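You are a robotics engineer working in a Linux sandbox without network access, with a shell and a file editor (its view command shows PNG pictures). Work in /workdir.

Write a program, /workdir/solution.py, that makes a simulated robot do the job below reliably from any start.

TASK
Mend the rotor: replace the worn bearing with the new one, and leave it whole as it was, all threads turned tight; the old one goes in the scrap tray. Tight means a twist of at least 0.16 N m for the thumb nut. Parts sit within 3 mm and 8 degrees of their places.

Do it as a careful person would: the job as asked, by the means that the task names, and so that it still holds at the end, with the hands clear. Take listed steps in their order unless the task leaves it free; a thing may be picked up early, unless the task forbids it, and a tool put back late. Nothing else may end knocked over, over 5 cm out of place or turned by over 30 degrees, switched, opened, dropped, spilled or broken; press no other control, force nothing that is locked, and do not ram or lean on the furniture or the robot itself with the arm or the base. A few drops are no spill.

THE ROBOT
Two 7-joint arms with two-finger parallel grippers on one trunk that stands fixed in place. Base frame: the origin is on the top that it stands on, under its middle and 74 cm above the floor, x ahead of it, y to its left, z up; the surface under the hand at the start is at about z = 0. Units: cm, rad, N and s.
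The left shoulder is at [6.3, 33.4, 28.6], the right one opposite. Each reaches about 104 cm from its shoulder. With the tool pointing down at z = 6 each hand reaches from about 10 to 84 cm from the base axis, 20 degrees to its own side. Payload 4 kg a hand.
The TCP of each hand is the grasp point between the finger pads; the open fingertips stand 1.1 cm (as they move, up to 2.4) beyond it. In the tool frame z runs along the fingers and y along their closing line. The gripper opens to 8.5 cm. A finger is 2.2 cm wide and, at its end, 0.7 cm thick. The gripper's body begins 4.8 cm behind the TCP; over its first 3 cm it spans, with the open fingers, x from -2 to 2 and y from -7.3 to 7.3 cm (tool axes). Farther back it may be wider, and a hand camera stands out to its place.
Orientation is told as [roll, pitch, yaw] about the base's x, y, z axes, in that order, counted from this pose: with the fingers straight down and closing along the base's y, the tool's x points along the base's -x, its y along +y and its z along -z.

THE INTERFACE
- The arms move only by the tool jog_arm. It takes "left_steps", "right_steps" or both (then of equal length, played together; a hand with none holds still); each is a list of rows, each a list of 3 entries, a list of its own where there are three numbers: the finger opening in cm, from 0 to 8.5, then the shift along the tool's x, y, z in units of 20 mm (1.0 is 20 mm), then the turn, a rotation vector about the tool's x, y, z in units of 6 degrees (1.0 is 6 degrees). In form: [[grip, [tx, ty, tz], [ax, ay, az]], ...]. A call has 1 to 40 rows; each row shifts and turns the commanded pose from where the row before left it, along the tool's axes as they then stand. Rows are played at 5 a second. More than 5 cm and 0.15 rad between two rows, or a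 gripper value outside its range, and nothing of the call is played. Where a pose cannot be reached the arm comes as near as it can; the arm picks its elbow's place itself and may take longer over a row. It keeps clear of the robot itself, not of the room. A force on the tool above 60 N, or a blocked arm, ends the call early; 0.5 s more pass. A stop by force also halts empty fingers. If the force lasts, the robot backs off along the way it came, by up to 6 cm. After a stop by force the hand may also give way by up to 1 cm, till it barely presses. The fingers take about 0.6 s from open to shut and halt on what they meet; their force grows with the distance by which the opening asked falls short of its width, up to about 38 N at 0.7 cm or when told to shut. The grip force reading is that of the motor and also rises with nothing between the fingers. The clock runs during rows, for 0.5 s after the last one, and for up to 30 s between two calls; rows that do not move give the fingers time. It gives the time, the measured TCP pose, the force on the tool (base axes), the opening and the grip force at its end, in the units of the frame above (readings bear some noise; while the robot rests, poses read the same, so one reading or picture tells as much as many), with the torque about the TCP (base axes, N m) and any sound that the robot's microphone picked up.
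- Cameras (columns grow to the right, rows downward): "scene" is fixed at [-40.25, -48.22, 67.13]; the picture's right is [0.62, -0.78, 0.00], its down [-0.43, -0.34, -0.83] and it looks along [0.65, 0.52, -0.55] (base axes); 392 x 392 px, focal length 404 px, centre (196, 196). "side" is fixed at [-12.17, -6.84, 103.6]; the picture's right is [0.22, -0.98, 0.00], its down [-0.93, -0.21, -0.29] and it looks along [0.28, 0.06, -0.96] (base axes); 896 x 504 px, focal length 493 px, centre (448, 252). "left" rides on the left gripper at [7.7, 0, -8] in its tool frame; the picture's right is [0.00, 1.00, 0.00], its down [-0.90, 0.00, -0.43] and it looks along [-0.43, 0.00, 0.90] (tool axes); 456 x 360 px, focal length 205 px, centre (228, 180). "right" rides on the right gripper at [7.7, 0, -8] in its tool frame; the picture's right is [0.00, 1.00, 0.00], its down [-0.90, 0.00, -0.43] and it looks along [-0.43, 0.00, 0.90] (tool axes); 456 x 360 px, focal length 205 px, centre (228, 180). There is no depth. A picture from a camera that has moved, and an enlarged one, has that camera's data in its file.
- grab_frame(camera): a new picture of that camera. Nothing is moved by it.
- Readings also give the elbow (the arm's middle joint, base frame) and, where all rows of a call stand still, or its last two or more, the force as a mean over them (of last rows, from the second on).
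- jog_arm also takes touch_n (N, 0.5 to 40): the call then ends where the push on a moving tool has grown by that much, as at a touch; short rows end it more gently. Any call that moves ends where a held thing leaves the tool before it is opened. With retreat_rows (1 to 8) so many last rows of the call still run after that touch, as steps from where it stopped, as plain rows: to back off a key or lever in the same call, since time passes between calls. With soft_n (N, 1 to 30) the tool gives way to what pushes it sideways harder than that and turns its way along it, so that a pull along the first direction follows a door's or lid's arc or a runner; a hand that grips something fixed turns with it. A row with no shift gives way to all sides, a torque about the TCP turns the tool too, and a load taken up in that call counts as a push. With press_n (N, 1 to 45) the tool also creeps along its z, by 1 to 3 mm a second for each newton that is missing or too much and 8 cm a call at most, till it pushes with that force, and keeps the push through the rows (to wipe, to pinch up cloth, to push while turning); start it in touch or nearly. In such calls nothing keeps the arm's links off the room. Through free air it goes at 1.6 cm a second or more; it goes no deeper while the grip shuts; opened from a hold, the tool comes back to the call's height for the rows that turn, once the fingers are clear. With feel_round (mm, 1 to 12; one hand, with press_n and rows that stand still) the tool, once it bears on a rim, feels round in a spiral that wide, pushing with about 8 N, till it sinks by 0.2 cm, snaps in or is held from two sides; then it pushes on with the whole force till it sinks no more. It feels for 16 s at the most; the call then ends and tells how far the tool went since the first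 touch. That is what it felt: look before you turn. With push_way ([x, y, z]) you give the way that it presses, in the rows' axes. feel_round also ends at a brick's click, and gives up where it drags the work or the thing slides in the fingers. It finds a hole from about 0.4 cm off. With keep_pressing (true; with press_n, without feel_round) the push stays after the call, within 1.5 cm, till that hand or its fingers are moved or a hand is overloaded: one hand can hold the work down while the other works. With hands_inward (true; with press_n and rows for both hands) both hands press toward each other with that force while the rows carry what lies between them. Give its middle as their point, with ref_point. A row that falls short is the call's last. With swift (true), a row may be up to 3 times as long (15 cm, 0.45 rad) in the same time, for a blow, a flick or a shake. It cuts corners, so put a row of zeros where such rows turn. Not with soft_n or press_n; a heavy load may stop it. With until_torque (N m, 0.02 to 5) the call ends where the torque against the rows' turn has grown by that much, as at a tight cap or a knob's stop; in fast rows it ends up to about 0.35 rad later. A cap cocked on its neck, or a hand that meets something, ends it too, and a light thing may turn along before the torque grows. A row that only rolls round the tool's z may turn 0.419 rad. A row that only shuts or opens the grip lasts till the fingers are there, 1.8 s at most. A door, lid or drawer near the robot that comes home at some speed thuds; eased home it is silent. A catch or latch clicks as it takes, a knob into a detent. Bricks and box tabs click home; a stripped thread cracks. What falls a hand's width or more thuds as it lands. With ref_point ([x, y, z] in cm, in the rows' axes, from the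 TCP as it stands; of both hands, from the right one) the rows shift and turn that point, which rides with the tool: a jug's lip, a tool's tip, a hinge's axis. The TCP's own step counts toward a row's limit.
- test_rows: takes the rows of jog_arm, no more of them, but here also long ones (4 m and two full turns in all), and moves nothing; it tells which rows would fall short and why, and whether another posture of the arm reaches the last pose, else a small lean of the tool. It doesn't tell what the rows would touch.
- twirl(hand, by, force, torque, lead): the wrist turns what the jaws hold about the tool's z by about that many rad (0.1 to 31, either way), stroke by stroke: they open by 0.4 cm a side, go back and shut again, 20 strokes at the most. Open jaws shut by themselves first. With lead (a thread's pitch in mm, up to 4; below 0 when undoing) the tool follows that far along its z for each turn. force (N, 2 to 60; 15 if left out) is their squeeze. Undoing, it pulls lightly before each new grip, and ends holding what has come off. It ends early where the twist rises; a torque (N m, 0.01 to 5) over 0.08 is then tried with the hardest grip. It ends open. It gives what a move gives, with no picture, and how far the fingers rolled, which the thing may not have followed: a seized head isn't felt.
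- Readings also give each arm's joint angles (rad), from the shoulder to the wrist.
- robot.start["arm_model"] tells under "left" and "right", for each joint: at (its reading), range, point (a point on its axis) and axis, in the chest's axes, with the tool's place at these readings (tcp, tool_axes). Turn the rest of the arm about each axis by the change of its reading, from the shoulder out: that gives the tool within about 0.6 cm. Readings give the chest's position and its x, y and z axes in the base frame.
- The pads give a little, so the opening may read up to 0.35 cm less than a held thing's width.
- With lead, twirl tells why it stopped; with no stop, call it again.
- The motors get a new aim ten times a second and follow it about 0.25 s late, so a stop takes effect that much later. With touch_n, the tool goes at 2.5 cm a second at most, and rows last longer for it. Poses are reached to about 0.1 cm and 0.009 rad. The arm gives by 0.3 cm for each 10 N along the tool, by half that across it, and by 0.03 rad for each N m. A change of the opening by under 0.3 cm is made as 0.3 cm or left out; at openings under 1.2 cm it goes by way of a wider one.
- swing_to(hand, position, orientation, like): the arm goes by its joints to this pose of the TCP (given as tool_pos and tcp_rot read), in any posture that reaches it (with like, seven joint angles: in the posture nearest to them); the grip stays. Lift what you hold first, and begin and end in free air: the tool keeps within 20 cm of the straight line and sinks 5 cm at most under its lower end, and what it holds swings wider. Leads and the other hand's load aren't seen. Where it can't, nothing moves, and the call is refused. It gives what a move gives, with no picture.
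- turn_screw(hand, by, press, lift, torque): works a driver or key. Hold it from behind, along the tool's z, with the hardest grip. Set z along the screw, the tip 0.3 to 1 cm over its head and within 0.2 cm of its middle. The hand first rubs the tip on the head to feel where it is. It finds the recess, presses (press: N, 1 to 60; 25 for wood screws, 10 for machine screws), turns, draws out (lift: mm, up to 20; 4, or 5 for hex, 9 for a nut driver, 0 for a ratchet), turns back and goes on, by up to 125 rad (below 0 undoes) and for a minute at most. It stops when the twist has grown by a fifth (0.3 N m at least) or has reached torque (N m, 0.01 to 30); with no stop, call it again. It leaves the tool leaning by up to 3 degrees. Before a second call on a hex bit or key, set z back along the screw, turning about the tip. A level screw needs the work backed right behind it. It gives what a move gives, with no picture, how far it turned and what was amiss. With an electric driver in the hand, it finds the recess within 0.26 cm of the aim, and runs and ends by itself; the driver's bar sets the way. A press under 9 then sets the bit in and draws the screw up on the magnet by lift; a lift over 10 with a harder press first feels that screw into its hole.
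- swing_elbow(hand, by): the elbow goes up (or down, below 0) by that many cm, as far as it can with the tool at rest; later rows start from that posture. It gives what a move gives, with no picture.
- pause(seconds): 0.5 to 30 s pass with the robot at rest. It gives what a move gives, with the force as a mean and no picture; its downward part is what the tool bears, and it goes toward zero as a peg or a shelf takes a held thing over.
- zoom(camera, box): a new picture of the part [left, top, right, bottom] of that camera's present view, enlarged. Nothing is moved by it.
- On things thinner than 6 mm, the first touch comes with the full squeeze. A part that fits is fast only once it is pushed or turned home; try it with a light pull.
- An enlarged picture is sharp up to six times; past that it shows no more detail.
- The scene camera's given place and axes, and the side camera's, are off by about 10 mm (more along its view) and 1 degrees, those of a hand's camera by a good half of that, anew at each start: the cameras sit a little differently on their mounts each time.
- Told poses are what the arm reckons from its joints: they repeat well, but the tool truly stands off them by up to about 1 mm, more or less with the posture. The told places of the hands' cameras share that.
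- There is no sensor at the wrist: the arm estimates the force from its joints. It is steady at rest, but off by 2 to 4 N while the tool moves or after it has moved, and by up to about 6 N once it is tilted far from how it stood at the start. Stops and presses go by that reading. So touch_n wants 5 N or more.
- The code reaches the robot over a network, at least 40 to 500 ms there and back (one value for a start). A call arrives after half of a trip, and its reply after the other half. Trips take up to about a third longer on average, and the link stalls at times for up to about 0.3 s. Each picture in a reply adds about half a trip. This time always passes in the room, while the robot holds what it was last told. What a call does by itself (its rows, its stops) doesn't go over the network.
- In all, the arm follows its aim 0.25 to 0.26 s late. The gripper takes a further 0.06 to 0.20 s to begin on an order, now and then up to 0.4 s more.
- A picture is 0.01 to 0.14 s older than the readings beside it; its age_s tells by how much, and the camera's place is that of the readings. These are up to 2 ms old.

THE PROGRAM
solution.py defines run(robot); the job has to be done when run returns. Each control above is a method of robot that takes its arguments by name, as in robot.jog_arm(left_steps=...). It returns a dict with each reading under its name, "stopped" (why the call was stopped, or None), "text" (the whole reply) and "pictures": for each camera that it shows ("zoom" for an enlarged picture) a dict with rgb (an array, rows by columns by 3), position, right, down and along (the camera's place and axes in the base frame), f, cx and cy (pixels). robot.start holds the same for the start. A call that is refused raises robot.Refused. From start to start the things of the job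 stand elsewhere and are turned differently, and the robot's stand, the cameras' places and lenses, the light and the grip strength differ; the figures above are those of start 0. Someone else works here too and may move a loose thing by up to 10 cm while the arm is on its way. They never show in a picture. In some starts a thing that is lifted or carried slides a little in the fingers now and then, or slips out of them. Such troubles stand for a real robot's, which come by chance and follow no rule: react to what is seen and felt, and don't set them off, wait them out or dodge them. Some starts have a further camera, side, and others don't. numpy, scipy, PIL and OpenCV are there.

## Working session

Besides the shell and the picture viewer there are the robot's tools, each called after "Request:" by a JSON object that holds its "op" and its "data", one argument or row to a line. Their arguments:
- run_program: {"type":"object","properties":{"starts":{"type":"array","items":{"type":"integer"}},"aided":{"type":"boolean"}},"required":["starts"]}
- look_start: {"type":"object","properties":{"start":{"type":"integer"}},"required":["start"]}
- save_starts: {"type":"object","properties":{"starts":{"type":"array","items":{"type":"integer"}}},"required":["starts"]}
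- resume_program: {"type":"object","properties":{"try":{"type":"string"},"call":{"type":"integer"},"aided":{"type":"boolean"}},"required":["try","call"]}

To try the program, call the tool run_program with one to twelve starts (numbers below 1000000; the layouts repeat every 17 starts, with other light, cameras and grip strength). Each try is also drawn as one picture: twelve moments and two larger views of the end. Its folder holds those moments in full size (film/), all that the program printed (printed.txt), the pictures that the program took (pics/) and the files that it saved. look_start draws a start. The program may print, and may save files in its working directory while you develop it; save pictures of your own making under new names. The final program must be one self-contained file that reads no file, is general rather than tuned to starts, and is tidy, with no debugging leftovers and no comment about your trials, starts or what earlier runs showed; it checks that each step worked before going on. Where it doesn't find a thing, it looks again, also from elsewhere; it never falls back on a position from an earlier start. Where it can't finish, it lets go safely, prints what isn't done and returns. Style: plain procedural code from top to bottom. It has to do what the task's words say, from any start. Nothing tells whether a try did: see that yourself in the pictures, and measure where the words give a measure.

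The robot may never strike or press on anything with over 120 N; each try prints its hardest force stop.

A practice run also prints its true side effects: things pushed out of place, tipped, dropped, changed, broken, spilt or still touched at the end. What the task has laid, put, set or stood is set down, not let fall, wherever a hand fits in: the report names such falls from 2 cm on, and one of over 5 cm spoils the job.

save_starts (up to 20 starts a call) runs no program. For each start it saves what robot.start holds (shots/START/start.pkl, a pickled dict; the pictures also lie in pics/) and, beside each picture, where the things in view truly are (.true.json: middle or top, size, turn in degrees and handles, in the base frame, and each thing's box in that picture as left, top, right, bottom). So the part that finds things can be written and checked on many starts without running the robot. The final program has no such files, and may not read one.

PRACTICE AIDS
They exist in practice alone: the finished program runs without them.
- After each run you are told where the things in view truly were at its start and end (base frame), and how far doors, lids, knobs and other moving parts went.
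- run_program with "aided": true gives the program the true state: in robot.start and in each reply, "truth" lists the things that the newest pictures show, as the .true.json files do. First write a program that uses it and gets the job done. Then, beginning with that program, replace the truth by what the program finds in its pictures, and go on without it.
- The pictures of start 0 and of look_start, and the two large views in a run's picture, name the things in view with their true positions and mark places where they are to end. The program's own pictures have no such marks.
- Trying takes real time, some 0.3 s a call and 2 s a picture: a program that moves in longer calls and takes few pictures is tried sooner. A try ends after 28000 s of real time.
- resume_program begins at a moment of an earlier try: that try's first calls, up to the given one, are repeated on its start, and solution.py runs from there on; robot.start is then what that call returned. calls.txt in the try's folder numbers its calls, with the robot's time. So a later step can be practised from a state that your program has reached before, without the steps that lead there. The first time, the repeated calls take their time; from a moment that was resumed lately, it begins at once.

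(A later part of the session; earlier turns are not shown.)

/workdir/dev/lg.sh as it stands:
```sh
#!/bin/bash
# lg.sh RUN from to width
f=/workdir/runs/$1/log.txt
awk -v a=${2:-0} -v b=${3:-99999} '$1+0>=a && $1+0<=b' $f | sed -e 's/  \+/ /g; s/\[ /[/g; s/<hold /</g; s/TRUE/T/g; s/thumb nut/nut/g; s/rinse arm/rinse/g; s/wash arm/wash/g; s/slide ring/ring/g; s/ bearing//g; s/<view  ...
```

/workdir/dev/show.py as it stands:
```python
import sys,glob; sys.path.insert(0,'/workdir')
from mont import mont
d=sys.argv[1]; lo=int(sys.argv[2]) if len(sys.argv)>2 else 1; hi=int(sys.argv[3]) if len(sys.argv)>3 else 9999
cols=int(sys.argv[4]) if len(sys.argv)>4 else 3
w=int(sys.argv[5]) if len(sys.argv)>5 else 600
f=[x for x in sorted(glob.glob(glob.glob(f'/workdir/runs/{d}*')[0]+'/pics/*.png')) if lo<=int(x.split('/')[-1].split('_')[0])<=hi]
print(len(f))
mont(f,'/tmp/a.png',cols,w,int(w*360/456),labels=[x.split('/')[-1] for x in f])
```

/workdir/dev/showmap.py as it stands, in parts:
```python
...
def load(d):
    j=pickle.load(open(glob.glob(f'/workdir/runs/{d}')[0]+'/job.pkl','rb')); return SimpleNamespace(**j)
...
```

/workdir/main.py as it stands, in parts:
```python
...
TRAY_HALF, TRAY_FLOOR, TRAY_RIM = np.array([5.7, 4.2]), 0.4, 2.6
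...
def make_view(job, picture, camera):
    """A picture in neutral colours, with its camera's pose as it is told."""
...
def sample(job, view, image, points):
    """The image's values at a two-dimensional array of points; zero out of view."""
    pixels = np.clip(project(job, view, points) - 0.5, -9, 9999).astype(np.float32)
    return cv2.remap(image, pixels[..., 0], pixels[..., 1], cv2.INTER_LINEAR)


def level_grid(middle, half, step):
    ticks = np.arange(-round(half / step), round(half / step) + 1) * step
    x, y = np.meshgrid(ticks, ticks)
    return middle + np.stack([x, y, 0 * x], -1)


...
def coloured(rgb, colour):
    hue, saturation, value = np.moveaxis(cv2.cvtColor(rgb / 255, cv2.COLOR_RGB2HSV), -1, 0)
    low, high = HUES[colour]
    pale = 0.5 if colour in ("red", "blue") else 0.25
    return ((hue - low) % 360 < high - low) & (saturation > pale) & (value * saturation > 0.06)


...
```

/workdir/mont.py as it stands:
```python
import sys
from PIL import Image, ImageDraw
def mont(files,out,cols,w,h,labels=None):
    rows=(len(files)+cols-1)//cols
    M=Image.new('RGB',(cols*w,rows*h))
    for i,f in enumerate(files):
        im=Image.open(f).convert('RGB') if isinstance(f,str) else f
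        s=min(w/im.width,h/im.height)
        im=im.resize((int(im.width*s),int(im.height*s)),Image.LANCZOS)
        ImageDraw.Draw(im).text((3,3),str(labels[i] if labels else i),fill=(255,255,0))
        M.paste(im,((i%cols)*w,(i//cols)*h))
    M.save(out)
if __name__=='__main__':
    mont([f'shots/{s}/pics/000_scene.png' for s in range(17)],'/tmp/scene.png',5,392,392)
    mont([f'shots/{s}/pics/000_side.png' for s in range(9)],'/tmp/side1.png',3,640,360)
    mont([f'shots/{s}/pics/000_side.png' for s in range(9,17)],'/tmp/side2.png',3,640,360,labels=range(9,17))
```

```bash
cd /workdir; python3 - <<'E'
import sys; sys.path.insert(0,'/workdir')
from mont import mont
import glob
f=[x for x in sorted(glob.glob('runs/014_start3/pics/*.png')) if int(x.split('/')[-1].split('_')[0]) in (412,436,460,484,508,532,411,435,459,483,507,531)]
print(f)
mont(f,'/tmp/a.png',3,600,480,labels=[x.split('/')[-1] for x in f])
E
dev/lg.sh 014_start3 0 99999 200 | grep -n -i "wash" | head -60
```

```text
['runs/014_start3/pics/436_zoom.png', 'runs/014_start3/pics/460_zoom.png']
32: 48.3 #40 arm_yaw([<view left>,<view left>,<view left>], wash, [10.49 -24.9 7.3 ]) -> -45.00 T [10.5, -24.9, 6.0] yaw -45.0
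33: 48.3 #40 end survey S=[10.49 -24.9 0] T [10.5, -24.9, 13.1] yaw -45.0 fault=[0.24 0.11 -1.03 0.24 1.14 0.87] rinse -19.5 T [10.5, -24.9, 11.3] yaw -20.0 tilt 0 wash -45.0 T [10.5, -24.9, 6.0] yaw -45
42: 66.0 #54 approach(<wash t-30 a3.8 s0>, [10.49 -24.9 7.3 ], [-45.], [rotor]) -> -45.00 q=[1.47 0.41 0.13 1.56 -0.05 1.17 -2.16]
43: 66.0 #54 choose_hold(wash, <place [10.49 -24.9 7.3 ] -45.0>, [rotor]) -> <wash t-30 a3.8 s0> 
60: 74.7 #73 approach(<wash t-30 a3.8 s0>, [10.49 -24.9 7.3 ], [-45.], [rotor], 99) -> -45.00 q=[1.75 0.5 -0.05 1.74 0.72 0.74 -1.51]
61: 74.7 #73 approach(<wash t-30 a3.8 s0>, [8.49 15.1 2.6 ], [15.], [wash]) q=[1.75 0.5 -0.05 1.74 0.72 0.74 -1.51]
62: 77.2 #76 approach(<wash t-30 a3.8 s0>, [10.49 -24.9 7.3 ], [-45.], [rotor], 99) -> -45.00 q=[1.74 0.5 -0.07 1.73 0.71 0.75 -1.49]
63: 77.2 #77 approach(<wash t-30 a3.8 s0>, [2.49 13.1 2.6 ], [345.], [wash]) -> 345.00 q=[1.74 0.5 -0.07 1.73 0.71 0.75 -1.49]
64: 77.2 #77 choose_spot(wash) <place [2.49 13.1 2.6 ] 345.0>
256: 512.0 #331 carry(wash, lay_aside)
257: 512.0 #331 take(wash)
258: 512.0 #332 approach(<wash t-30 a3.8 s0>, [10.49 -24.9 7.3 ], [-45.], [rotor]) -> -45.00 q=[1.32 0.61 -0.05 1.64 -2.14 -0.63 1.55]
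259: 512.0 #332 choose_hold(wash, <place [10.49 -24.9 7.3 ] -45.0>, [rotor]) -> <wash t-30 a3.8 s0> 
260: 515.7 #335 approach(<wash t-30 a3.8 s0>, [10.49 -24.9 7.3 ], [-45.], [rotor], 3.20) -> -45.00 q=[1.68 0.65 -0.15 1.82 -2.13 -0.64 1.3 ]
261: 515.7 #336 arm_yaw([<view left>], wash, [10.49 -24.9 7.3 ], -45.00, 12) -> -45.00 T [10.5, -24.9, 6.0] yaw -45.0
262: 520.2 #339 grip(<wash t-30 a3.8 s0>) -> True p=[7.36 -21.73 7.75] F=[-1. 0.6 -1.6] M=[0.05 -0.14 -0.15] w=3.32 g=33.7 T [10.5, -24.9, 6.0] yaw -45.0
264: 527.5 #344 approach(<wash t-30 a3.8 s0>, [2.49 13.1 2.6 ], [345.], [wash], 3.30) -> 345.00 q=[2.27 0.61 -0.4 2.42 -2.27 -0.79 -0.06]
266: 532.2 #347 let_go() Mz=-0.23 wash: T [2.5, 13.0, 1.3] yaw -16.0
306: 597.3 #393 carry(wash, mount)
307: 597.3 #393 take(wash)
308: 597.3 #394 approach(<wash t-30 a3.8 s0>, [2.36 13.06 2.72], [-14.93], [wash]) -> -14.93 q=[1.14 0.46 -0.23 1.96 -1.14 0.24 1.57]
309: 597.3 #394 choose_hold(wash, <place [2.36 13.06 2.72] -14.9>, [wash]) -> <wash t-30 a3.8 s0> 
311: 607.0 #399 approach(<wash t-30 a3.8 s0>, [2.36 13.06 2.72], [-14.93], [wash], 3.20) -> -14.93 q=[2.55 0.57 -0.02 2.42 -2.46 -0.65 0.18]
312: 607.0 #400 find_face(wash, [2.36 13.06 2.6 ], 1.50) -> [2.34 12.97 2.6 ] T [2.5, 13.0, 1.3] yaw -16.0
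313: 607.0 #401 arm_yaw([<view left>], wash, [2.34 12.97 2.6 ], -14.93, 12) -> -15.43 T [2.5, 13.0, 1.3] yaw -16.0
314: 612.0 #404 grip(<wash t-30 a3.8 s0>) -> True p=[-2.06 14.2 3.01] F=[-1.1 0.3 -2] M=[-0.01 -0.3 -0.16] w=3.32 g=33.7 T [2.5, 13.0, 1.3] yaw -15.0
316: 614.0 #406 approach(<wash t-30 a3.8 s0>, [10.49 -24.9 7.3 ], [-45.], [rotor]) -> -45.00 q=[2.41 0.16 -0.17 2.27 -2.7 -1.12 0.55]
317: 614.0 #406 choose_hold(wash, <place [10.49 -24.9 7.3 ] -45.0>, [rotor]) -> <wash t-30 a3.8 s0> 
318: 620.2 #410 approach(<wash t-30 a3.8 s0>, [10.49 -24.9 7.3 ], [-45.], [rotor], 99) -> -45.00 q=[1.85 0.49 0.1 1.74 -2.54 -0.7 1.73]
319: 620.2 #411 find_face(wash, [10.65 -24.77 18.98], 1.00) T [10.6, -24.8, 16.7] yaw -45.0 tilt 18
323: 626.1 #415 approach(<wash t-30 a3.8 s0>, [2.49 13.1 2.6 ], [345.], [wash], 3.30) -> 345.00 q=[2.55 0.57 -0.02 2.42 -2.45 -0.64 0.18]
325: 631.1 #418 let_go() Mz=-0.14 wash: T [2.6, 12.9, 1.3] yaw -15.0
327: 633.0 #419 take(wash)
328: 633.0 #420 approach(<wash t-30 a3.8 s0>, [2.29 12.94 2.62], [-15.19], [wash]) -> -15.19 q=[2.42 0.16 -0.17 2.27 -2.7 -1.13 0.55]
329: 633.0 #420 choose_hold(wash, <place [2.29 12.94 2.62] -15.2>, [wash]) -> <wash t-30 a3.8 s0> 
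330: 635.4 #423 approach(<wash t-30 a3.8 s0>, [2.29 12.94 2.62], [-15.19], [wash], 3.20) -> -15.19 q=[2.53 0.57 -0.05 2.42 -2.44 -0.65 0.15]
331: 635.4 #424 find_face(wash, [2.29 12.94 2.6 ], 1.50) -> [2.43 12.83 2.6 ] T [2.6, 12.9, 1.3] yaw -15.0
332: 635.4 #425 arm_yaw([<view left>], wash, [2.43 12.83 2.6 ], -15.19, 12) -> -15.19 T [2.6, 12.9, 1.3] yaw -15.0
333: 640.1 #428 grip(<wash t-30 a3.8 s0>) -> True p=[-1.9 13.92 3.13] F=[0. 0.3 -1.4] M=[0. -0.18 -0.23] w=3.28 g=33.2 T [2.6, 12.7, 1.3] yaw -15.0
335: 642.1 #430 approach(<wash t-30 a3.8 s0>, [10.49 -24.9 7.3 ], [-45.], [rotor]) -> -45.00 q=[2.38 0.16 -0.19 2.27 -2.69 -1.13 0.55]
336: 642.1 #430 choose_hold(wash, <place [10.49 -24.9 7.3 ] -45.0>, [rotor]) -> <wash t-30 a3.8 s0> 
337: 647.1 #434 approach(<wash t-30 a3.8 s0>, [10.49 -24.9 7.3 ], [-45.], [rotor], 99) -> -45.00 q=[1.83 0.49 0.07 1.74 -2.51 -0.71 1.71]
338: 647.1 #435 find_face(wash, [10.54 -24.95 19.13], 1.00) T [10.5, -24.9, 16.8] yaw -45.0 tilt 17
342: 652.3 #439 approach(<wash t-30 a3.8 s0>, [2.49 13.1 2.6 ], [345.], [wash], 3.30) -> 345.00 q=[2.53 0.57 -0.05 2.43 -2.43 -0.65 0.15]
344: 657.2 #442 let_go() Mz=-0.14 wash: T [2.6, 13.1, 1.3] yaw -15.0
346: 659.1 #443 take(wash)
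347: 659.1 #444 approach(<wash t-30 a3.8 s0>, [2.47 13.14 2.75], [-14.99], [wash]) -> -14.99 q=[2.39 0.16 -0.2 2.27 -2.7 -1.13 0.54]
348: 659.1 #444 choose_hold(wash, <place [2.47 13.14 2.75] -15.0>, [wash]) -> <wash t-30 a3.8 s0> 
349: 661.6 #447 approach(<wash t-30 a3.8 s0>, [2.47 13.14 2.75], [-14.99], [wash], 3.20) -> -14.99 q=[2.52 0.57 -0.07 2.42 -2.42 -0.67 0.13]
350: 661.6 #448 find_face(wash, [2.47 13.14 2.6 ], 1.50) -> [2.45 13.07 2.6 ] T [2.6, 13.1, 1.3] yaw -15.0
351: 661.6 #449 arm_yaw([<view left>], wash, [2.45 13.07 2.6 ], -14.99, 12) -> -14.99 T [2.6, 13.1, 1.3] yaw -15.0
352: 666.3 #452 grip(<wash t-30 a3.8 s0>) -> True p=[-1.87 14.21 3.09] F=[-1.2 -0.4 -0.8] M=[0.22 -0.28 -0.04] w=3.32 g=33.8 T [2.6, 13.0, 1.3] yaw -15.0
354: 668.1 #454 approach(<wash t-30 a3.8 s0>, [10.49 -24.9 7.3 ], [-45.], [rotor]) -> -45.00 q=[2.37 0.15 -0.21 2.27 -2.69 -1.13 0.54]
355: 668.1 #454 choose_hold(wash, <place [10.49 -24.9 7.3 ] -45.0>, [rotor]) -> <wash t-30 a3.8 s0> 
356: 672.9 #458 approach(<wash t-30 a3.8 s0>, [10.49 -24.9 7.3 ], [-45.], [rotor], 99) -> -45.00 q=[1.82 0.49 0.06 1.74 -2.5 -0.71 1.7 ]
357: 672.9 #459 find_face(wash, [10.45 -24.86 19.13], 1.00) T [10.3, -24.7, 16.7] yaw -45.0 tilt 22
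361: 678.1 #463 approach(<wash t-30 a3.8 s0>, [2.49 13.1 2.6 ], [345.], [wash], 3.30) -> 345.00 q=[2.51 0.56 -0.07 2.44 -2.42 -0.66 0.14]
363: 683.0 #466 let_go() Mz=-0.2 wash: T [2.7, 13.1, 1.3] yaw -15.0
365: 684.9 #467 take(wash)
366: 684.9 #468 approach(<wash t-30 a3.8 s0>, [2.54 13.13 2.66], [-15.1], [wash]) -> -15.10 q=[2.37 0.16 -0.22 2.27 -2.69 -1.13 0.53]
```

View /tmp/a.png

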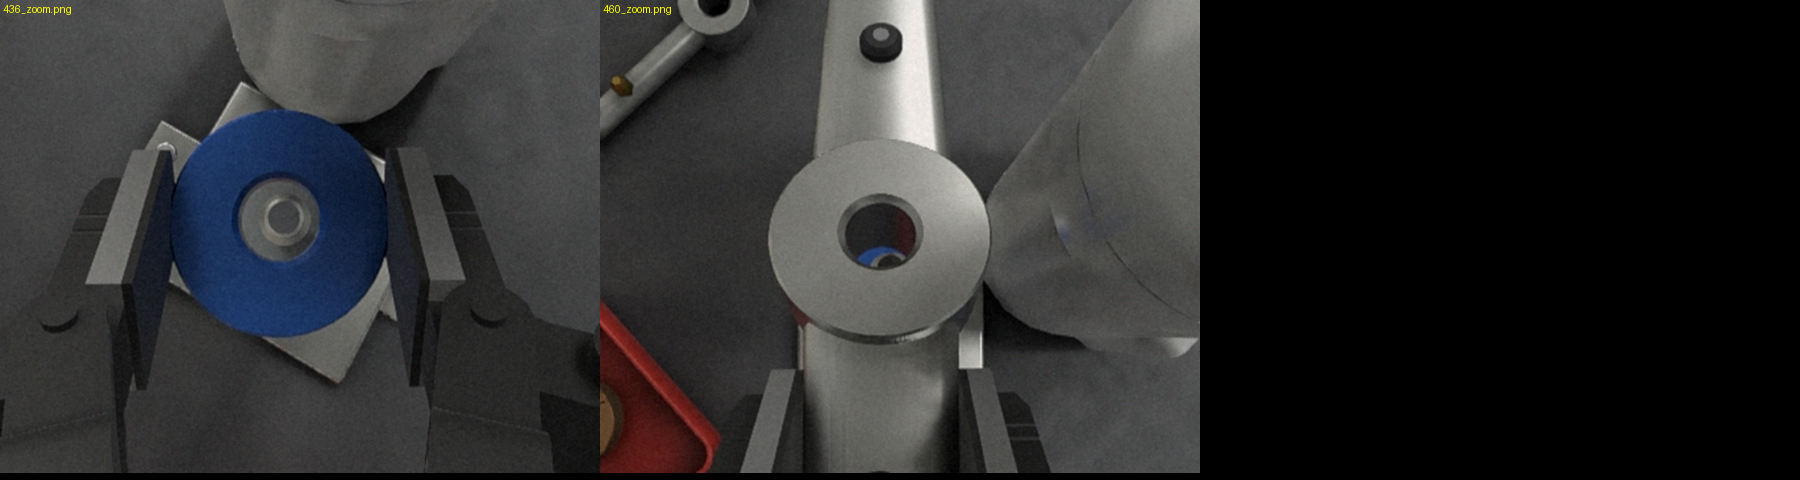

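```bash
cd /workdir; ls runs/014_start3/pics/*.png | tail -24 | xargs -n1 basename | tr '\n' ' '; python3 dev/show.py 014_start3 440 999 5 380; grep -n "wash" runs/014_start3/printed.txt | head; tail -5 runs/014_start3/printed.txt
```

```text
322_left.png 380_left.png 407_left.png 420_left.png 425_zoom.png 436_zoom.png 449_zoom.png 450_left.png 460_zoom.png 473_zoom.png 474_left.png 485_zoom.png 498_zoom.png 499_left.png 509_zoom.png 523_zoom.png 524_left.png 534_zoom.png 548_zoom.png 549_left.png 559_zoom.png 572_zoom.png 573_left.png 584_zoom.png 18
1:Stopped: the wash arm didn't get to its place.
2:Not done: fit the wash arm; fit the spacer; fit the slide ring; fit the rinse arm; start the thumb nut; tighten the thumb nut; check the rotor.
Stopped: the wash arm didn't get to its place.
Not done: fit the wash arm; fit the spacer; fit the slide ring; fit the rinse arm; start the thumb nut; tighten the thumb nut; check the rotor.
```

View /tmp/a.png

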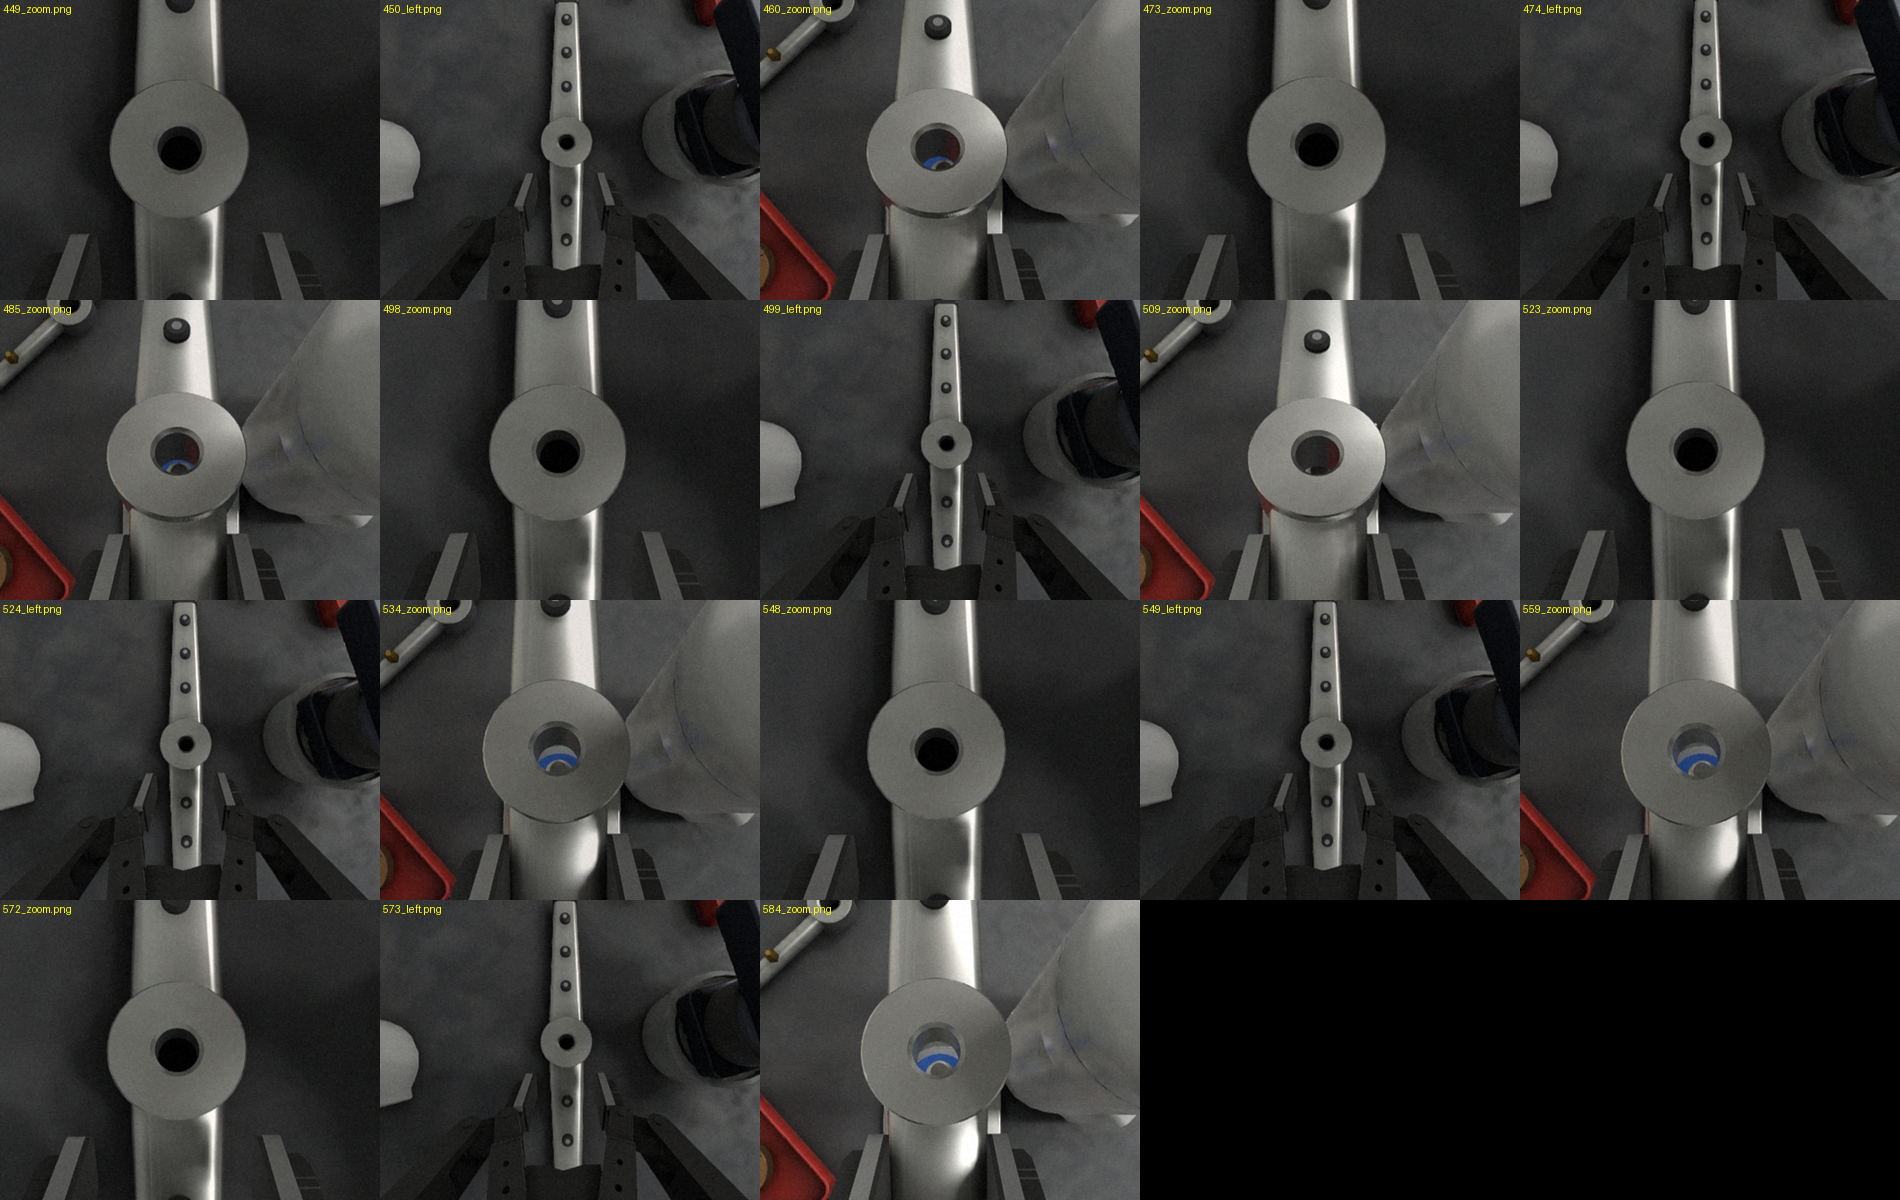

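```bash
cd /workdir; for r in runs/013_* runs/014_*; do echo $r; grep -E "centre_over_spindle" $r/log.txt | sed -e 's/  */ /g' | awk '{print}' | grep -E "w=3\.[23]" | sed -e 's/.*centre_over_spindle//' | cut -c1-190; done; dev/lg.sh 014_start3 510 535 200
```

```text
runs/013_start0
runs/013_start12
runs/013_start13
runs/013_start16
runs/013_start3
runs/013_start6
runs/014_start0
([269.]) -> False p=[ 9.73 -8.82 19.49] F=[ 2. -0.6 -1.8] M=[0.03 0.36 0.13] w=3.32 g=37.7 TRUE [9.8, -4.8, 18.0] yaw -90.0 tilt 1
([269.]) -> True p=[ 9.72 -8.85 17.52] F=[ 0.7 -2.4 -2.2] M=[0.08 0.05 0.22] w=3.32 g=38.3 TRUE [9.7, -4.9, 16.0] yaw -90.0 tilt 1
runs/014_start1
([90.]) -> True p=[ 9.73 -8.78 17.49] F=[-0.3 1. -3.8] M=[-0.19 -0.14 0.11] w=3.33 g=37.0 TRUE [9.7, -5.0, 16.0] yaw -90.0 tilt 0
runs/014_start12
runs/014_start13
runs/014_start16
([-90.]) -> True p=[10.28 -9.01 17.46] F=[ 0.2 0.3 -3. ] M=[0.02 0.17 0.07] w=3.29 g=36.5 TRUE [10.3, -5.0, 15.9] yaw 91.0 tilt 1
(26.34) -> True p=[10.12 -5.02 17.29] F=[0.3 0.3 1.3] M=[0.02 0.01 0.1 ] w=3.29 g=37.0 TRUE [10.2, -4.9, 15.6] yaw -109.0 tilt 0
runs/014_start2
([90.]) -> True p=[ 9.68 -8.94 17.47] F=[ 1.2 -0.4 -4. ] M=[-0.1 0.26 -0.14] w=3.33 g=34.6 TRUE [9.7, -5.1, 16.0] yaw -90.0 tilt 1
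(192.37) -> True p=[ 9.66 -5.14 17.3 ] F=[-0.3 1.1 -2.2] M=[-0.21 -0.02 0.03] w=3.33 g=32.8 TRUE [9.7, -5.1, 15.7] yaw -58.0 tilt 0
runs/014_start3
([-45.]) -> False p=[ 7.49 -21.62 19.42] F=[-0.8 0.6 -5.7] M=[ 0.03 -0.07 -0.14] w=3.32 g=33.5 TRUE [10.6, -24.8, 16.7] yaw -45.0 tilt 18
([-45.]) -> False p=[ 7.38 -21.8 19.56] F=[-0.6 0.5 -5.1] M=[ 0.08 -0.1 -0.08] w=3.28 g=33.3 TRUE [10.5, -24.9, 16.8] yaw -45.0 tilt 17
([-45.]) -> False p=[ 7.29 -21.7 19.56] F=[-0.6 0.9 -5. ] M=[ 0.07 -0.08 -0.11] w=3.32 g=33.5 TRUE [10.3, -24.7, 16.7] yaw -45.0 tilt 22
([-45.]) -> False p=[ 7.25 -21.77 19.49] F=[-1.2 -0.8 -4. ] M=[ 0.37 -0.11 0.08] w=3.32 g=33.4 TRUE [10.5, -25.0, 17.4] yaw -45.0 tilt 6
([-45.]) -> False p=[ 7.44 -21.72 19.41] F=[-1.4 1.8 -4.4] M=[-0.13 -0.15 -0.11] w=3.32 g=33.7 TRUE [10.7, -24.9, 17.5] yaw -44.0 tilt 2
([-45.]) -> False p=[ 7.37 -21.8 19.4 ] F=[-1.4 1. -4.6] M=[ 0.07 -0.16 -0.17] w=3.32 g=34.0 TRUE [10.6, -25.0, 17.5] yaw -44.0 tilt 2
runs/014_start4
([270.]) -> True p=[ 9.79 -8.84 17.43] F=[-0.1 -0.1 -3. ] M=[-0.02 -0.1 0.01] w=3.33 g=33.8 TRUE [9.8, -5.0, 16.0] yaw -90.0 tilt 1
(25.60) -> True p=[ 9.73 -4.95 17.38] F=[ 1.2 1.3 -0.3] M=[-0.04 0.17 -0.02] w=3.26 g=34.0 TRUE [9.7, -5.0, 15.5] yaw 132.0 tilt 0
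(25.60) -> True p=[ 9.65 -4.97 17.24] F=[ 1.3 0. -0.6] M=[-0.07 0.2 0.01] w=3.26 g=34.2 TRUE [9.7, -4.9, 15.5] yaw 132.0 tilt 1
runs/014_start5
([270.]) -> True p=[ 9.89 -8.79 17.41] F=[ 0.2 1.1 -4.1] M=[-0.41 0.16 -0.02] w=3.32 g=33.7 TRUE [9.8, -4.8, 15.9] yaw -90.0 tilt 1
(25.80) -> True p=[ 9.87 -5.01 17.33] F=[-0.2 0. -2.1] M=[-0.26 0.09 0.07] w=3.28 g=34.4 TRUE [9.8, -5.0, 15.9] yaw -49.0 tilt 0
runs/014_start6
([89.5]) -> True p=[15.1 6.2 17.39] F=[-0.6 0.6 -4.4] M=[-0.19 0.07 0.19] w=3.33 g=32.9 TRUE [15.2, 10.0, 15.9] yaw 89.0 tilt 0
(187.99) -> True p=[15.26 10.07 17.3 ] F=[ 0.5 0.7 -0.4] M=[-0.31 0.34 0.1 ] w=3.33 g=32.7 TRUE [15.2, 10.0, 15.6] yaw 141.0 tilt 0
runs/014_start7
([90.]) -> True p=[ 9.87 8.81 17.46] F=[-3.9 -0.6 -3.8] M=[ 0.4 -0.61 0.48] w=3.32 g=42.5 TRUE [9.8, 5.2, 16.0] yaw -90.0 tilt 0
runs/014_start9
([269.5]) -> True p=[15.21 3.83 17.5 ] F=[-0.3 0.4 -1.3] M=[-0.22 0.01 -0.05] w=3.32 g=36.1 TRUE [15.2, 0.0, 16.0] yaw 90.0 tilt 0
(35.63) -> True p=[15.21 -0.01 17.34] F=[ 0.8 -1.2 2. ] M=[-0.07 0.08 -0.09] w=3.35 g=36.1 TRUE [15.2, 0.0, 15.5] yaw 162.0 tilt 0
 510.2 #330 let_go() Mz=-0.2 spacer: T [34.4, -24.9, 1.0] yaw 30.0
 512.0 #331 end lay_aside -> True 
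 512.0 #331 carry(wash, lay_aside)
 512.0 #331 take(wash)
 512.0 #332 approach(<wash t-30 a3.8 s0>, [10.49 -24.9 7.3 ], [-45.], [rotor]) -> -45.00 q=[1.32 0.61 -0.05 1.64 -2.14 -0.63 1.55]
 512.0 #332 choose_hold(wash, <place [10.49 -24.9 7.3 ] -45.0>, [rotor]) -> <wash t-30 a3.8 s0> 
 515.7 #335 approach(<wash t-30 a3.8 s0>, [10.49 -24.9 7.3 ], [-45.], [rotor], 3.20) -> -45.00 q=[1.68 0.65 -0.15 1.82 -2.13 -0.64 1.3 ]
 515.7 #336 arm_yaw([<view left>], wash, [10.49 -24.9 7.3 ], -45.00, 12) -> -45.00 T [10.5, -24.9, 6.0] yaw -45.0
 520.2 #339 grip(<wash t-30 a3.8 s0>) -> True p=[7.36 -21.73 7.75] F=[-1. 0.6 -1.6] M=[0.05 -0.14 -0.15] w=3.32 g=33.7 T [10.5, -24.9, 6.0] yaw -45.0
 522.4 #340 lay_aside()
 527.5 #344 approach(<wash t-30 a3.8 s0>, [2.49 13.1 2.6 ], [345.], [wash], 3.30) -> 345.00 q=[2.27 0.61 -0.4 2.42 -2.27 -0.79 -0.06]
 531.2 #346 lower(3.02) -> 0.15 p=[-1.95 14.21 3.17] F=[-1.4 0.4 -3] M=[0.14 -0.36 -0.13] w=3.32 g=32.8 T [2.5, 13.0, 1.3] yaw -16.0
 532.2 #347 let_go() Mz=-0.23 wash: T [2.5, 13.0, 1.3] yaw -16.0
 534.1 #348 end lay_aside -> True 
 534.1 #348 carry(worn, scrap)
 534.1 #348 take(worn)
 534.1 #349 approach(<worn t-40 a0 s0>, [10.49 -24.9 4.7 ], all, [rotor]) -> 255.00 q=[2.04 0.2 -0.61 2.26 -2.64 -1.18 0.44]
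 534.1 #349 choose_hold(worn, <place [10.49 -24.9 4.7 ] 0.0>, [rotor]) -> <worn t-40 a0 s0> 
```

```bash
cd /workdir; sed -n 445,470p runs/014_start3/calls.txt | cut -c1-250; ls runs/014_start3/film; cat runs/014_start3/pics/460_zoom*.json | head -40
```

```text
445 659.5 s test_rows
446 660.3 s jog_arm
447 661.6 s jog_arm
448 661.7 s zoom
449 662.0 s grab_frame
450 662.9 s jog_arm
451 664.7 s jog_arm
452 666.3 s jog_arm
453 668.1 s jog_arm
454 668.4 s test_rows
455 668.6 s test_rows
456 670.4 s jog_arm
457 672.0 s jog_arm
458 672.9 s jog_arm
459 673.0 s zoom
460 673.4 s test_rows
461 675.2 s jog_arm
462 676.8 s jog_arm
463 678.1 s jog_arm
464 679.9 s jog_arm
465 681.8 s jog_arm
466 683.0 s jog_arm
467 684.9 s jog_arm
468 685.1 s test_rows
469 685.3 s test_rows
470 686.1 s jog_arm
00_0s.png
01_36s.png
02_60s.png
03_94s.png
04_135s.png
05_172s.png
06_247s.png
07_313s.png
08_442s.png
09_607s.png
10_675s.png
11_769s.png
{"position": [9.39, -23.55, 30.13], "right": [-0.7053, -0.7089, 0.0031], "down": [-0.7071, 0.7032, -0.0741], "along": [0.0503, -0.0544, -0.9973], "f": 481.5, "cx": 226.8, "cy": 218.8, "age_s": 0.037}
```

```bash
cd /workdir; cat dev/lib0.py | head -40; cat dev/t3.py | head -60; grep -n "find_face(wash" runs/014_start0/log.txt | cut -c1-200;  dev/lg.sh 014_start13 0 9999 200 | grep -i -E "tray" | head -40
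```

```text
import numpy as np, pickle
from scipy.spatial.transform import Rotation as Rot
R0=np.diag([-1.,1,-1])
def pose(r,h): return np.array(r[h+'_tool_pos'],float), Rot.from_euler('xyz',r[h+'_tcp_rot']).as_matrix()@R0
def ori(yaw,tilt=0):
    # yaw (deg): direction in which the camera stands from the tool axis; tilt>0: hand leans toward the camera side
    return Rot.from_euler('z',yaw+180,degrees=True).as_matrix()@Rot.from_euler('y',-tilt,degrees=True).as_matrix()@R0
def rpy(R): return list(Rot.from_matrix(R@R0).as_euler('xyz'))
def rows_to(p0,Ra,p1,Rb,grip,step=3.0,turn=0.12):
    rv=Rot.from_matrix(Ra.T@Rb).as_rotvec()
    n=max(1,int(np.ceil(max(np.linalg.norm(p1-p0)/step,np.linalg.norm(rv)/turn))))
    rows=[];R=Ra.copy()
    for i in range(n):
        rows.append([grip,list(R.T@(p1-p0)/n/2),list(rv/n/np.radians(6))])
        R=R@Rot.from_rotvec(rv/n).as_matrix()
    return rows
def brief(r,h):
    ex=[l for l in r['text'].split('\n') if not l.startswith(('left_','right_','chest','clock','right joints','left joints'))]
    return f"t={r['clock']} p={r[h+'_tool_pos']} rot={r[h+'_tcp_rot']} F={r[h+'_contact_force']} M={r[h+'_moment']} w={r[h+'_width']} g={r[h+'_grasp_force']} {[e[:110] for e in ex] or ''}"
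class Arm:
    def __init__(s,robot,h):
        s.robot=robot;s.h=h;s.r=robot.start;s.p,s.R=pose(s.r,h);s.g=min(8.5,s.r[h+'_width'])
    def jog(s,rows,tag='',**k):
        for i in range(0,len(rows),40):
            s.r=s.robot.jog_arm(**{s.h+'_steps':rows[i:i+40]},**k)
        for g,t,w in rows:
            s.p=s.p+s.R@np.array(t)*2; s.R=s.R@Rot.from_rotvec(np.array(w)*np.radians(6)).as_matrix()
        if s.r['stopped'] or 'out of reach' in s.r['text'] or k.get('press_n') or k.get('soft_n'): s.p,s.R=pose(s.r,s.h)
        if tag is not None or s.r['stopped'] or 'out of reach' in s.r['text']: print(tag,brief(s.r,s.h))
        return s.r
    def go(s,p,R=None,g=None,step=3.0,turn=0.12,tag='go',hold=0,**k):
        if g is not None: s.g=g
        R=s.R if R is None else R
        p=np.array(p,float)
        return s.jog(rows_to(s.p,s.R,p,R,s.g,step,turn)+[[s.g,[0,0,0],[0,0,0]]]*hold,tag=None if tag is None else f'{tag} {np.round(p,2)}',**k)
    def test(s,p,R,g=None):
        rows=rows_to(s.p,s.R,np.array(p,float),R,s.g if g is None else g,6,0.3)
        return s.robot.test_rows(**{s.h+'_steps':rows})['text']
    def grip(s,g,n=1,tag='grip',**k):
        s.g=g; return s.jog([[g,[0,0,0],[0,0,0]]]*n,tag=tag,**k)
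import pickle,os,json,glob,time
exec(open('/workdir/src/a_head.py').read()); exec(open('/workdir/src/b_see.py').read())
for s in sorted(int(x) for x in os.listdir('/workdir/shots')):
    d=pickle.load(open(f'/workdir/shots/{s}/start.pkl','rb')); T={}
    for f in glob.glob(f'/workdir/shots/{s}/pics/*.true.json'):
        for t in json.load(open(f))['things']: T[t['name']]=np.array(t.get('centre',t.get('top')))
    job=SimpleNamespace(white={},mount_fault={}); out=f'{s:3d}'
    for name in (NUT,NEW,TRAY):
        out+=f' |{name[:5]}'
        for c,p in d['pictures'].items():
            v=make_view(job,p,c); sp=colour_spots(job,v,name)
            out+=''.join(f" {c[:2]}:{dd:.1f}/{'!!' if np.hypot(*(pl-T[name])[:2])>5 else ''}{np.hypot(*(pl-T[name])[:2]):.1f}" for dd,pl in sp)
    print(out)
 59.8 #60 locate(scrap tray, [[28.76 26.66 2.6 ],[26.4 27.87 2.6 ]])
 66.1 #65 tray_outline([28.76 26.66 2.6 ]) -> <place [29.72 26.84 2.6 ] 116.6> T [28.7, 26.5, 1.3] yaw -66.0
 103.0 #107 let_go() Mz=-0.1 scrap tray: T [28.7, 26.5, 1.3] yaw -66.0
 116.2 #113 let_go() Mz=-0.13 scrap tray: T [28.7, 26.5, 1.3] yaw -66.0
 129.3 #119 let_go() Mz=-0.19 scrap tray: T [28.7, 26.5, 1.3] yaw -66.0
 142.5 #125 let_go() Mz=-0.07 scrap tray: T [28.7, 26.5, 1.3] yaw -66.0
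 155.3 #131 let_go() Mz=-0.19 scrap tray: T [28.7, 26.5, 1.3] yaw -66.0
 168.8 #137 let_go() Mz=0.0 scrap tray: T [28.7, 26.5, 1.3] yaw -66.0
 182.1 #143 let_go() Mz=-0.08 scrap tray: T [28.7, 26.5, 1.3] yaw -66.0
 195.9 #149 let_go() Mz=-0.27 scrap tray: T [28.7, 26.5, 1.3] yaw -66.0
 209.6 #155 let_go() Mz=-0.16 scrap tray: T [28.7, 26.5, 1.3] yaw -66.0
 222.4 #161 let_go() Mz=-0.07 scrap tray: T [28.7, 26.5, 1.3] yaw -66.0
 236.2 #167 let_go() Mz=-0.24 scrap tray: T [28.7, 26.5, 1.3] yaw -66.0
 249.3 #173 let_go() Mz=-0.1 scrap tray: T [28.7, 26.5, 1.3] yaw -66.0
 375.2 #260 locate(scrap tray, [[29.72 26.84 2.6 ]])
 384.3 #266 tray_outline([29.72 26.84 2.6 ]) T [28.7, 26.5, 1.3] yaw -66.0
 386.9 #270 tray_outline([29.72 26.84 2.6 ]) T [28.7, 26.5, 1.3] yaw -66.0
 391.9 #275 tray_outline([30.2 31.98 2.6 ]) T [28.7, 26.5, 1.3] yaw -66.0
 394.4 #279 tray_outline([30.2 31.98 2.6 ]) T [28.7, 26.5, 1.3] yaw -66.0
 402.6 #288 tray_outline([28.57 24.77 2.6 ]) T [28.7, 26.5, 1.3] yaw -66.0
 405.3 #292 tray_outline([28.57 24.77 2.6 ]) T [28.7, 26.5, 1.3] yaw -66.0
 411.8 #300 tray_outline([28.2 26.3 2.6]) T [28.7, 26.5, 1.3] yaw -66.0
 414.4 #304 tray_outline([28.2 26.3 2.6]) T [28.7, 26.5, 1.3] yaw -66.0
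 420.7 #312 tray_outline([28.39 26.27 2.6 ]) T [28.7, 26.5, 1.3] yaw -66.0
 423.3 #316 tray_outline([28.39 26.27 2.6 ]) T [28.7, 26.5, 1.3] yaw -66.0
 429.5 #324 tray_outline([29.03 26.3 2.6 ]) T [28.7, 26.5, 1.3] yaw -66.0
 432.0 #328 tray_outline([29.03 26.3 2.6 ]) T [28.7, 26.5, 1.3] yaw -66.0
 441.2 #336 tray_outline([32.76 27. 2.6 ]) T [28.7, 26.5, 1.3] yaw -66.0
 443.8 #340 tray_outline([32.76 27. 2.6 ]) T [28.7, 26.5, 1.3] yaw -66.0
 452.6 #348 tray_outline([30.27 25.86 2.6 ]) T [28.7, 26.5, 1.3] yaw -66.0
 455.2 #352 tray_outline([30.27 25.86 2.6 ]) T [28.7, 26.5, 1.3] yaw -66.0
 469.6 #361 scrap tray T [28.7, 26.5, 1.3] yaw -66.0
```

```bash
cd /workdir; ls runs/014_start13/pics/*.png | xargs -n1 basename | tr '\n' ' '; python3 dev/show.py 014_start13 290 999 5 380
```

```text
000_left.png 000_right.png 000_scene.png 000_side.png 010_left.png 011_zoom.png 017_left.png 018_zoom.png 024_left.png 025_zoom.png 029_zoom.png 036_zoom.png 043_zoom.png 049_zoom.png 059_zoom.png 064_zoom.png 070_left.png 076_left.png 229_left.png 279_left.png 307_left.png 311_left.png 312_scene.png 316_left.png 320_left.png 321_side.png 325_left.png 329_left.png 333_left.png 338_left.png 342_left.png 346_left.png 350_left.png 354_left.png 358_left.png 362_left.png 366_left.png 371_left.png 375_left.png 379_left.png 383_left.png 387_left.png 391_left.png 396_left.png 24
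```

View /tmp/a.png

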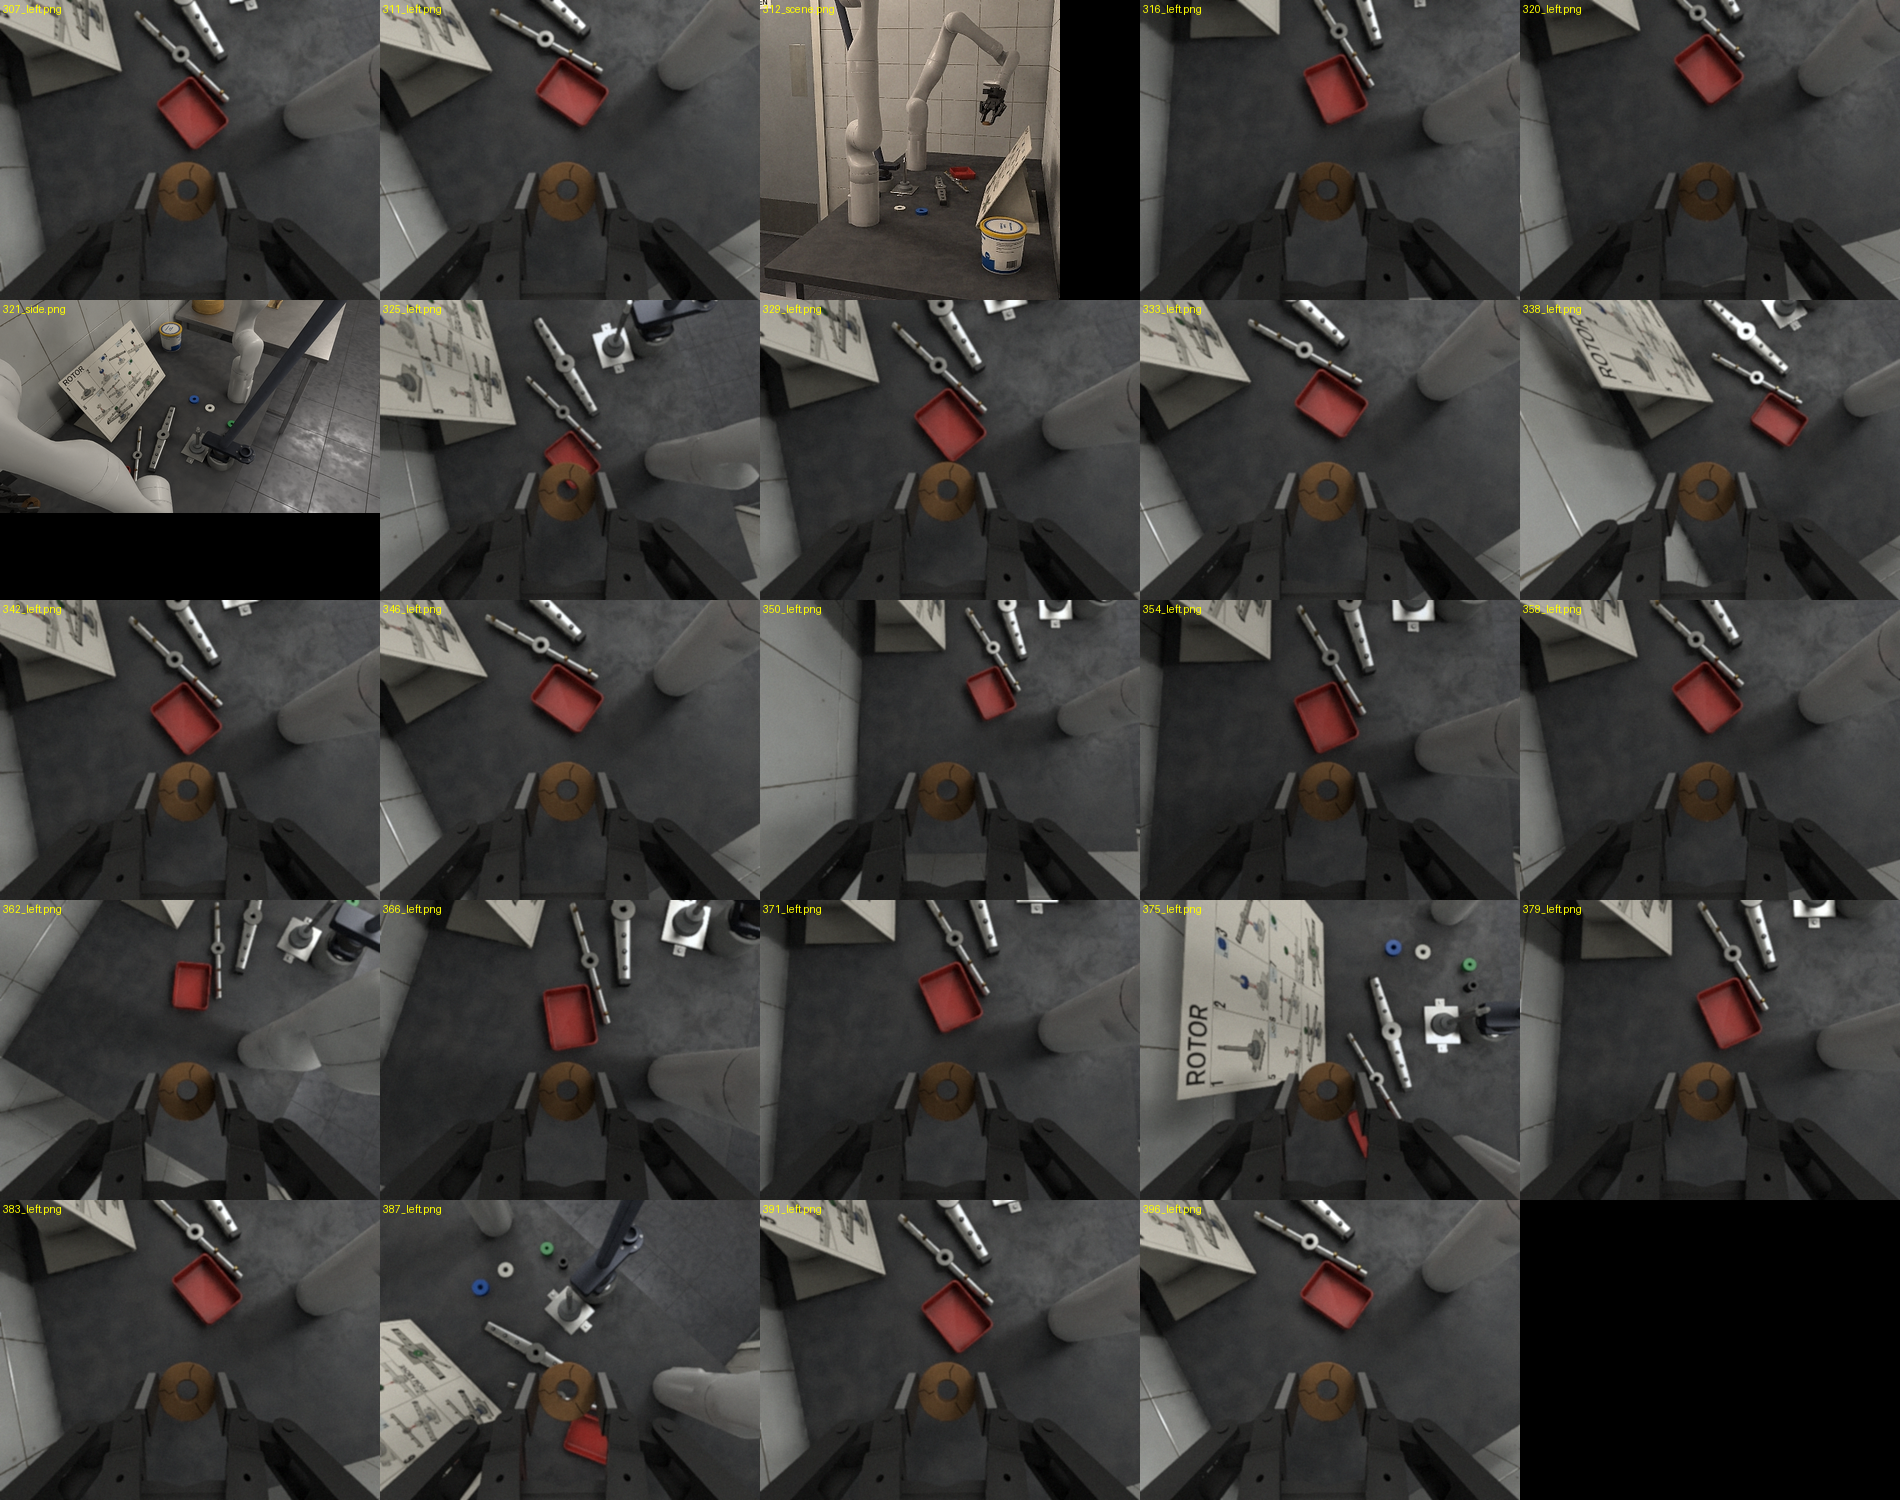

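```bash
cd /workdir; cat > dev/ld.py <<'E'
import pickle, json, glob, re, sys
import numpy as np
from PIL import Image
sys.path.insert(0,'/workdir')
for n in ('a_head','b_see','c_plan','d_job'): exec(open(f'/workdir/src/{n}.py').read())
np.set_printoptions(precision=2,suppress=True,linewidth=200)
def ldjob(run):
    d=pickle.load(open(f'/workdir/runs/{run}/job.pkl','rb')); return SimpleNamespace(**d)
def ldview(job,run,num):
    f=glob.glob(f'/workdir/runs/{run}/pics/{num:03d}_*.png')[0] if isinstance(num,int) else num
    p=json.load(open(f[:-4]+'.json')); p['rgb']=np.array(Image.open(f).convert('RGB'))
    cam=f[:-4].split('_')[-1]
    return make_view(job,p,job.hand if cam=='zoom' else cam)
E
python3 - <<'E'
exec(open('/workdir/dev/ld.py').read())
run='014_start13'; job=ldjob(run); ims=[]
for n in (76,307,311,316,325,342):
    v=ldview(job,run,n)
    grid=level_grid(np.array([28.7,26.5,TRAY_RIM]),20,0.1)
    im=sample(job,v,v.rgb,grid); red=ndimage.binary_opening(coloured(im,'red'),iterations=2)
    ims.append(np.vstack([np.clip(im*1.5,0,255),np.repeat(red[...,None]*255,3,2)]))
Image.fromarray(np.hstack(ims).astype(np.uint8)).resize((1800,600)).save('/tmp/a.png')
E
```

```text
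(no output)
```

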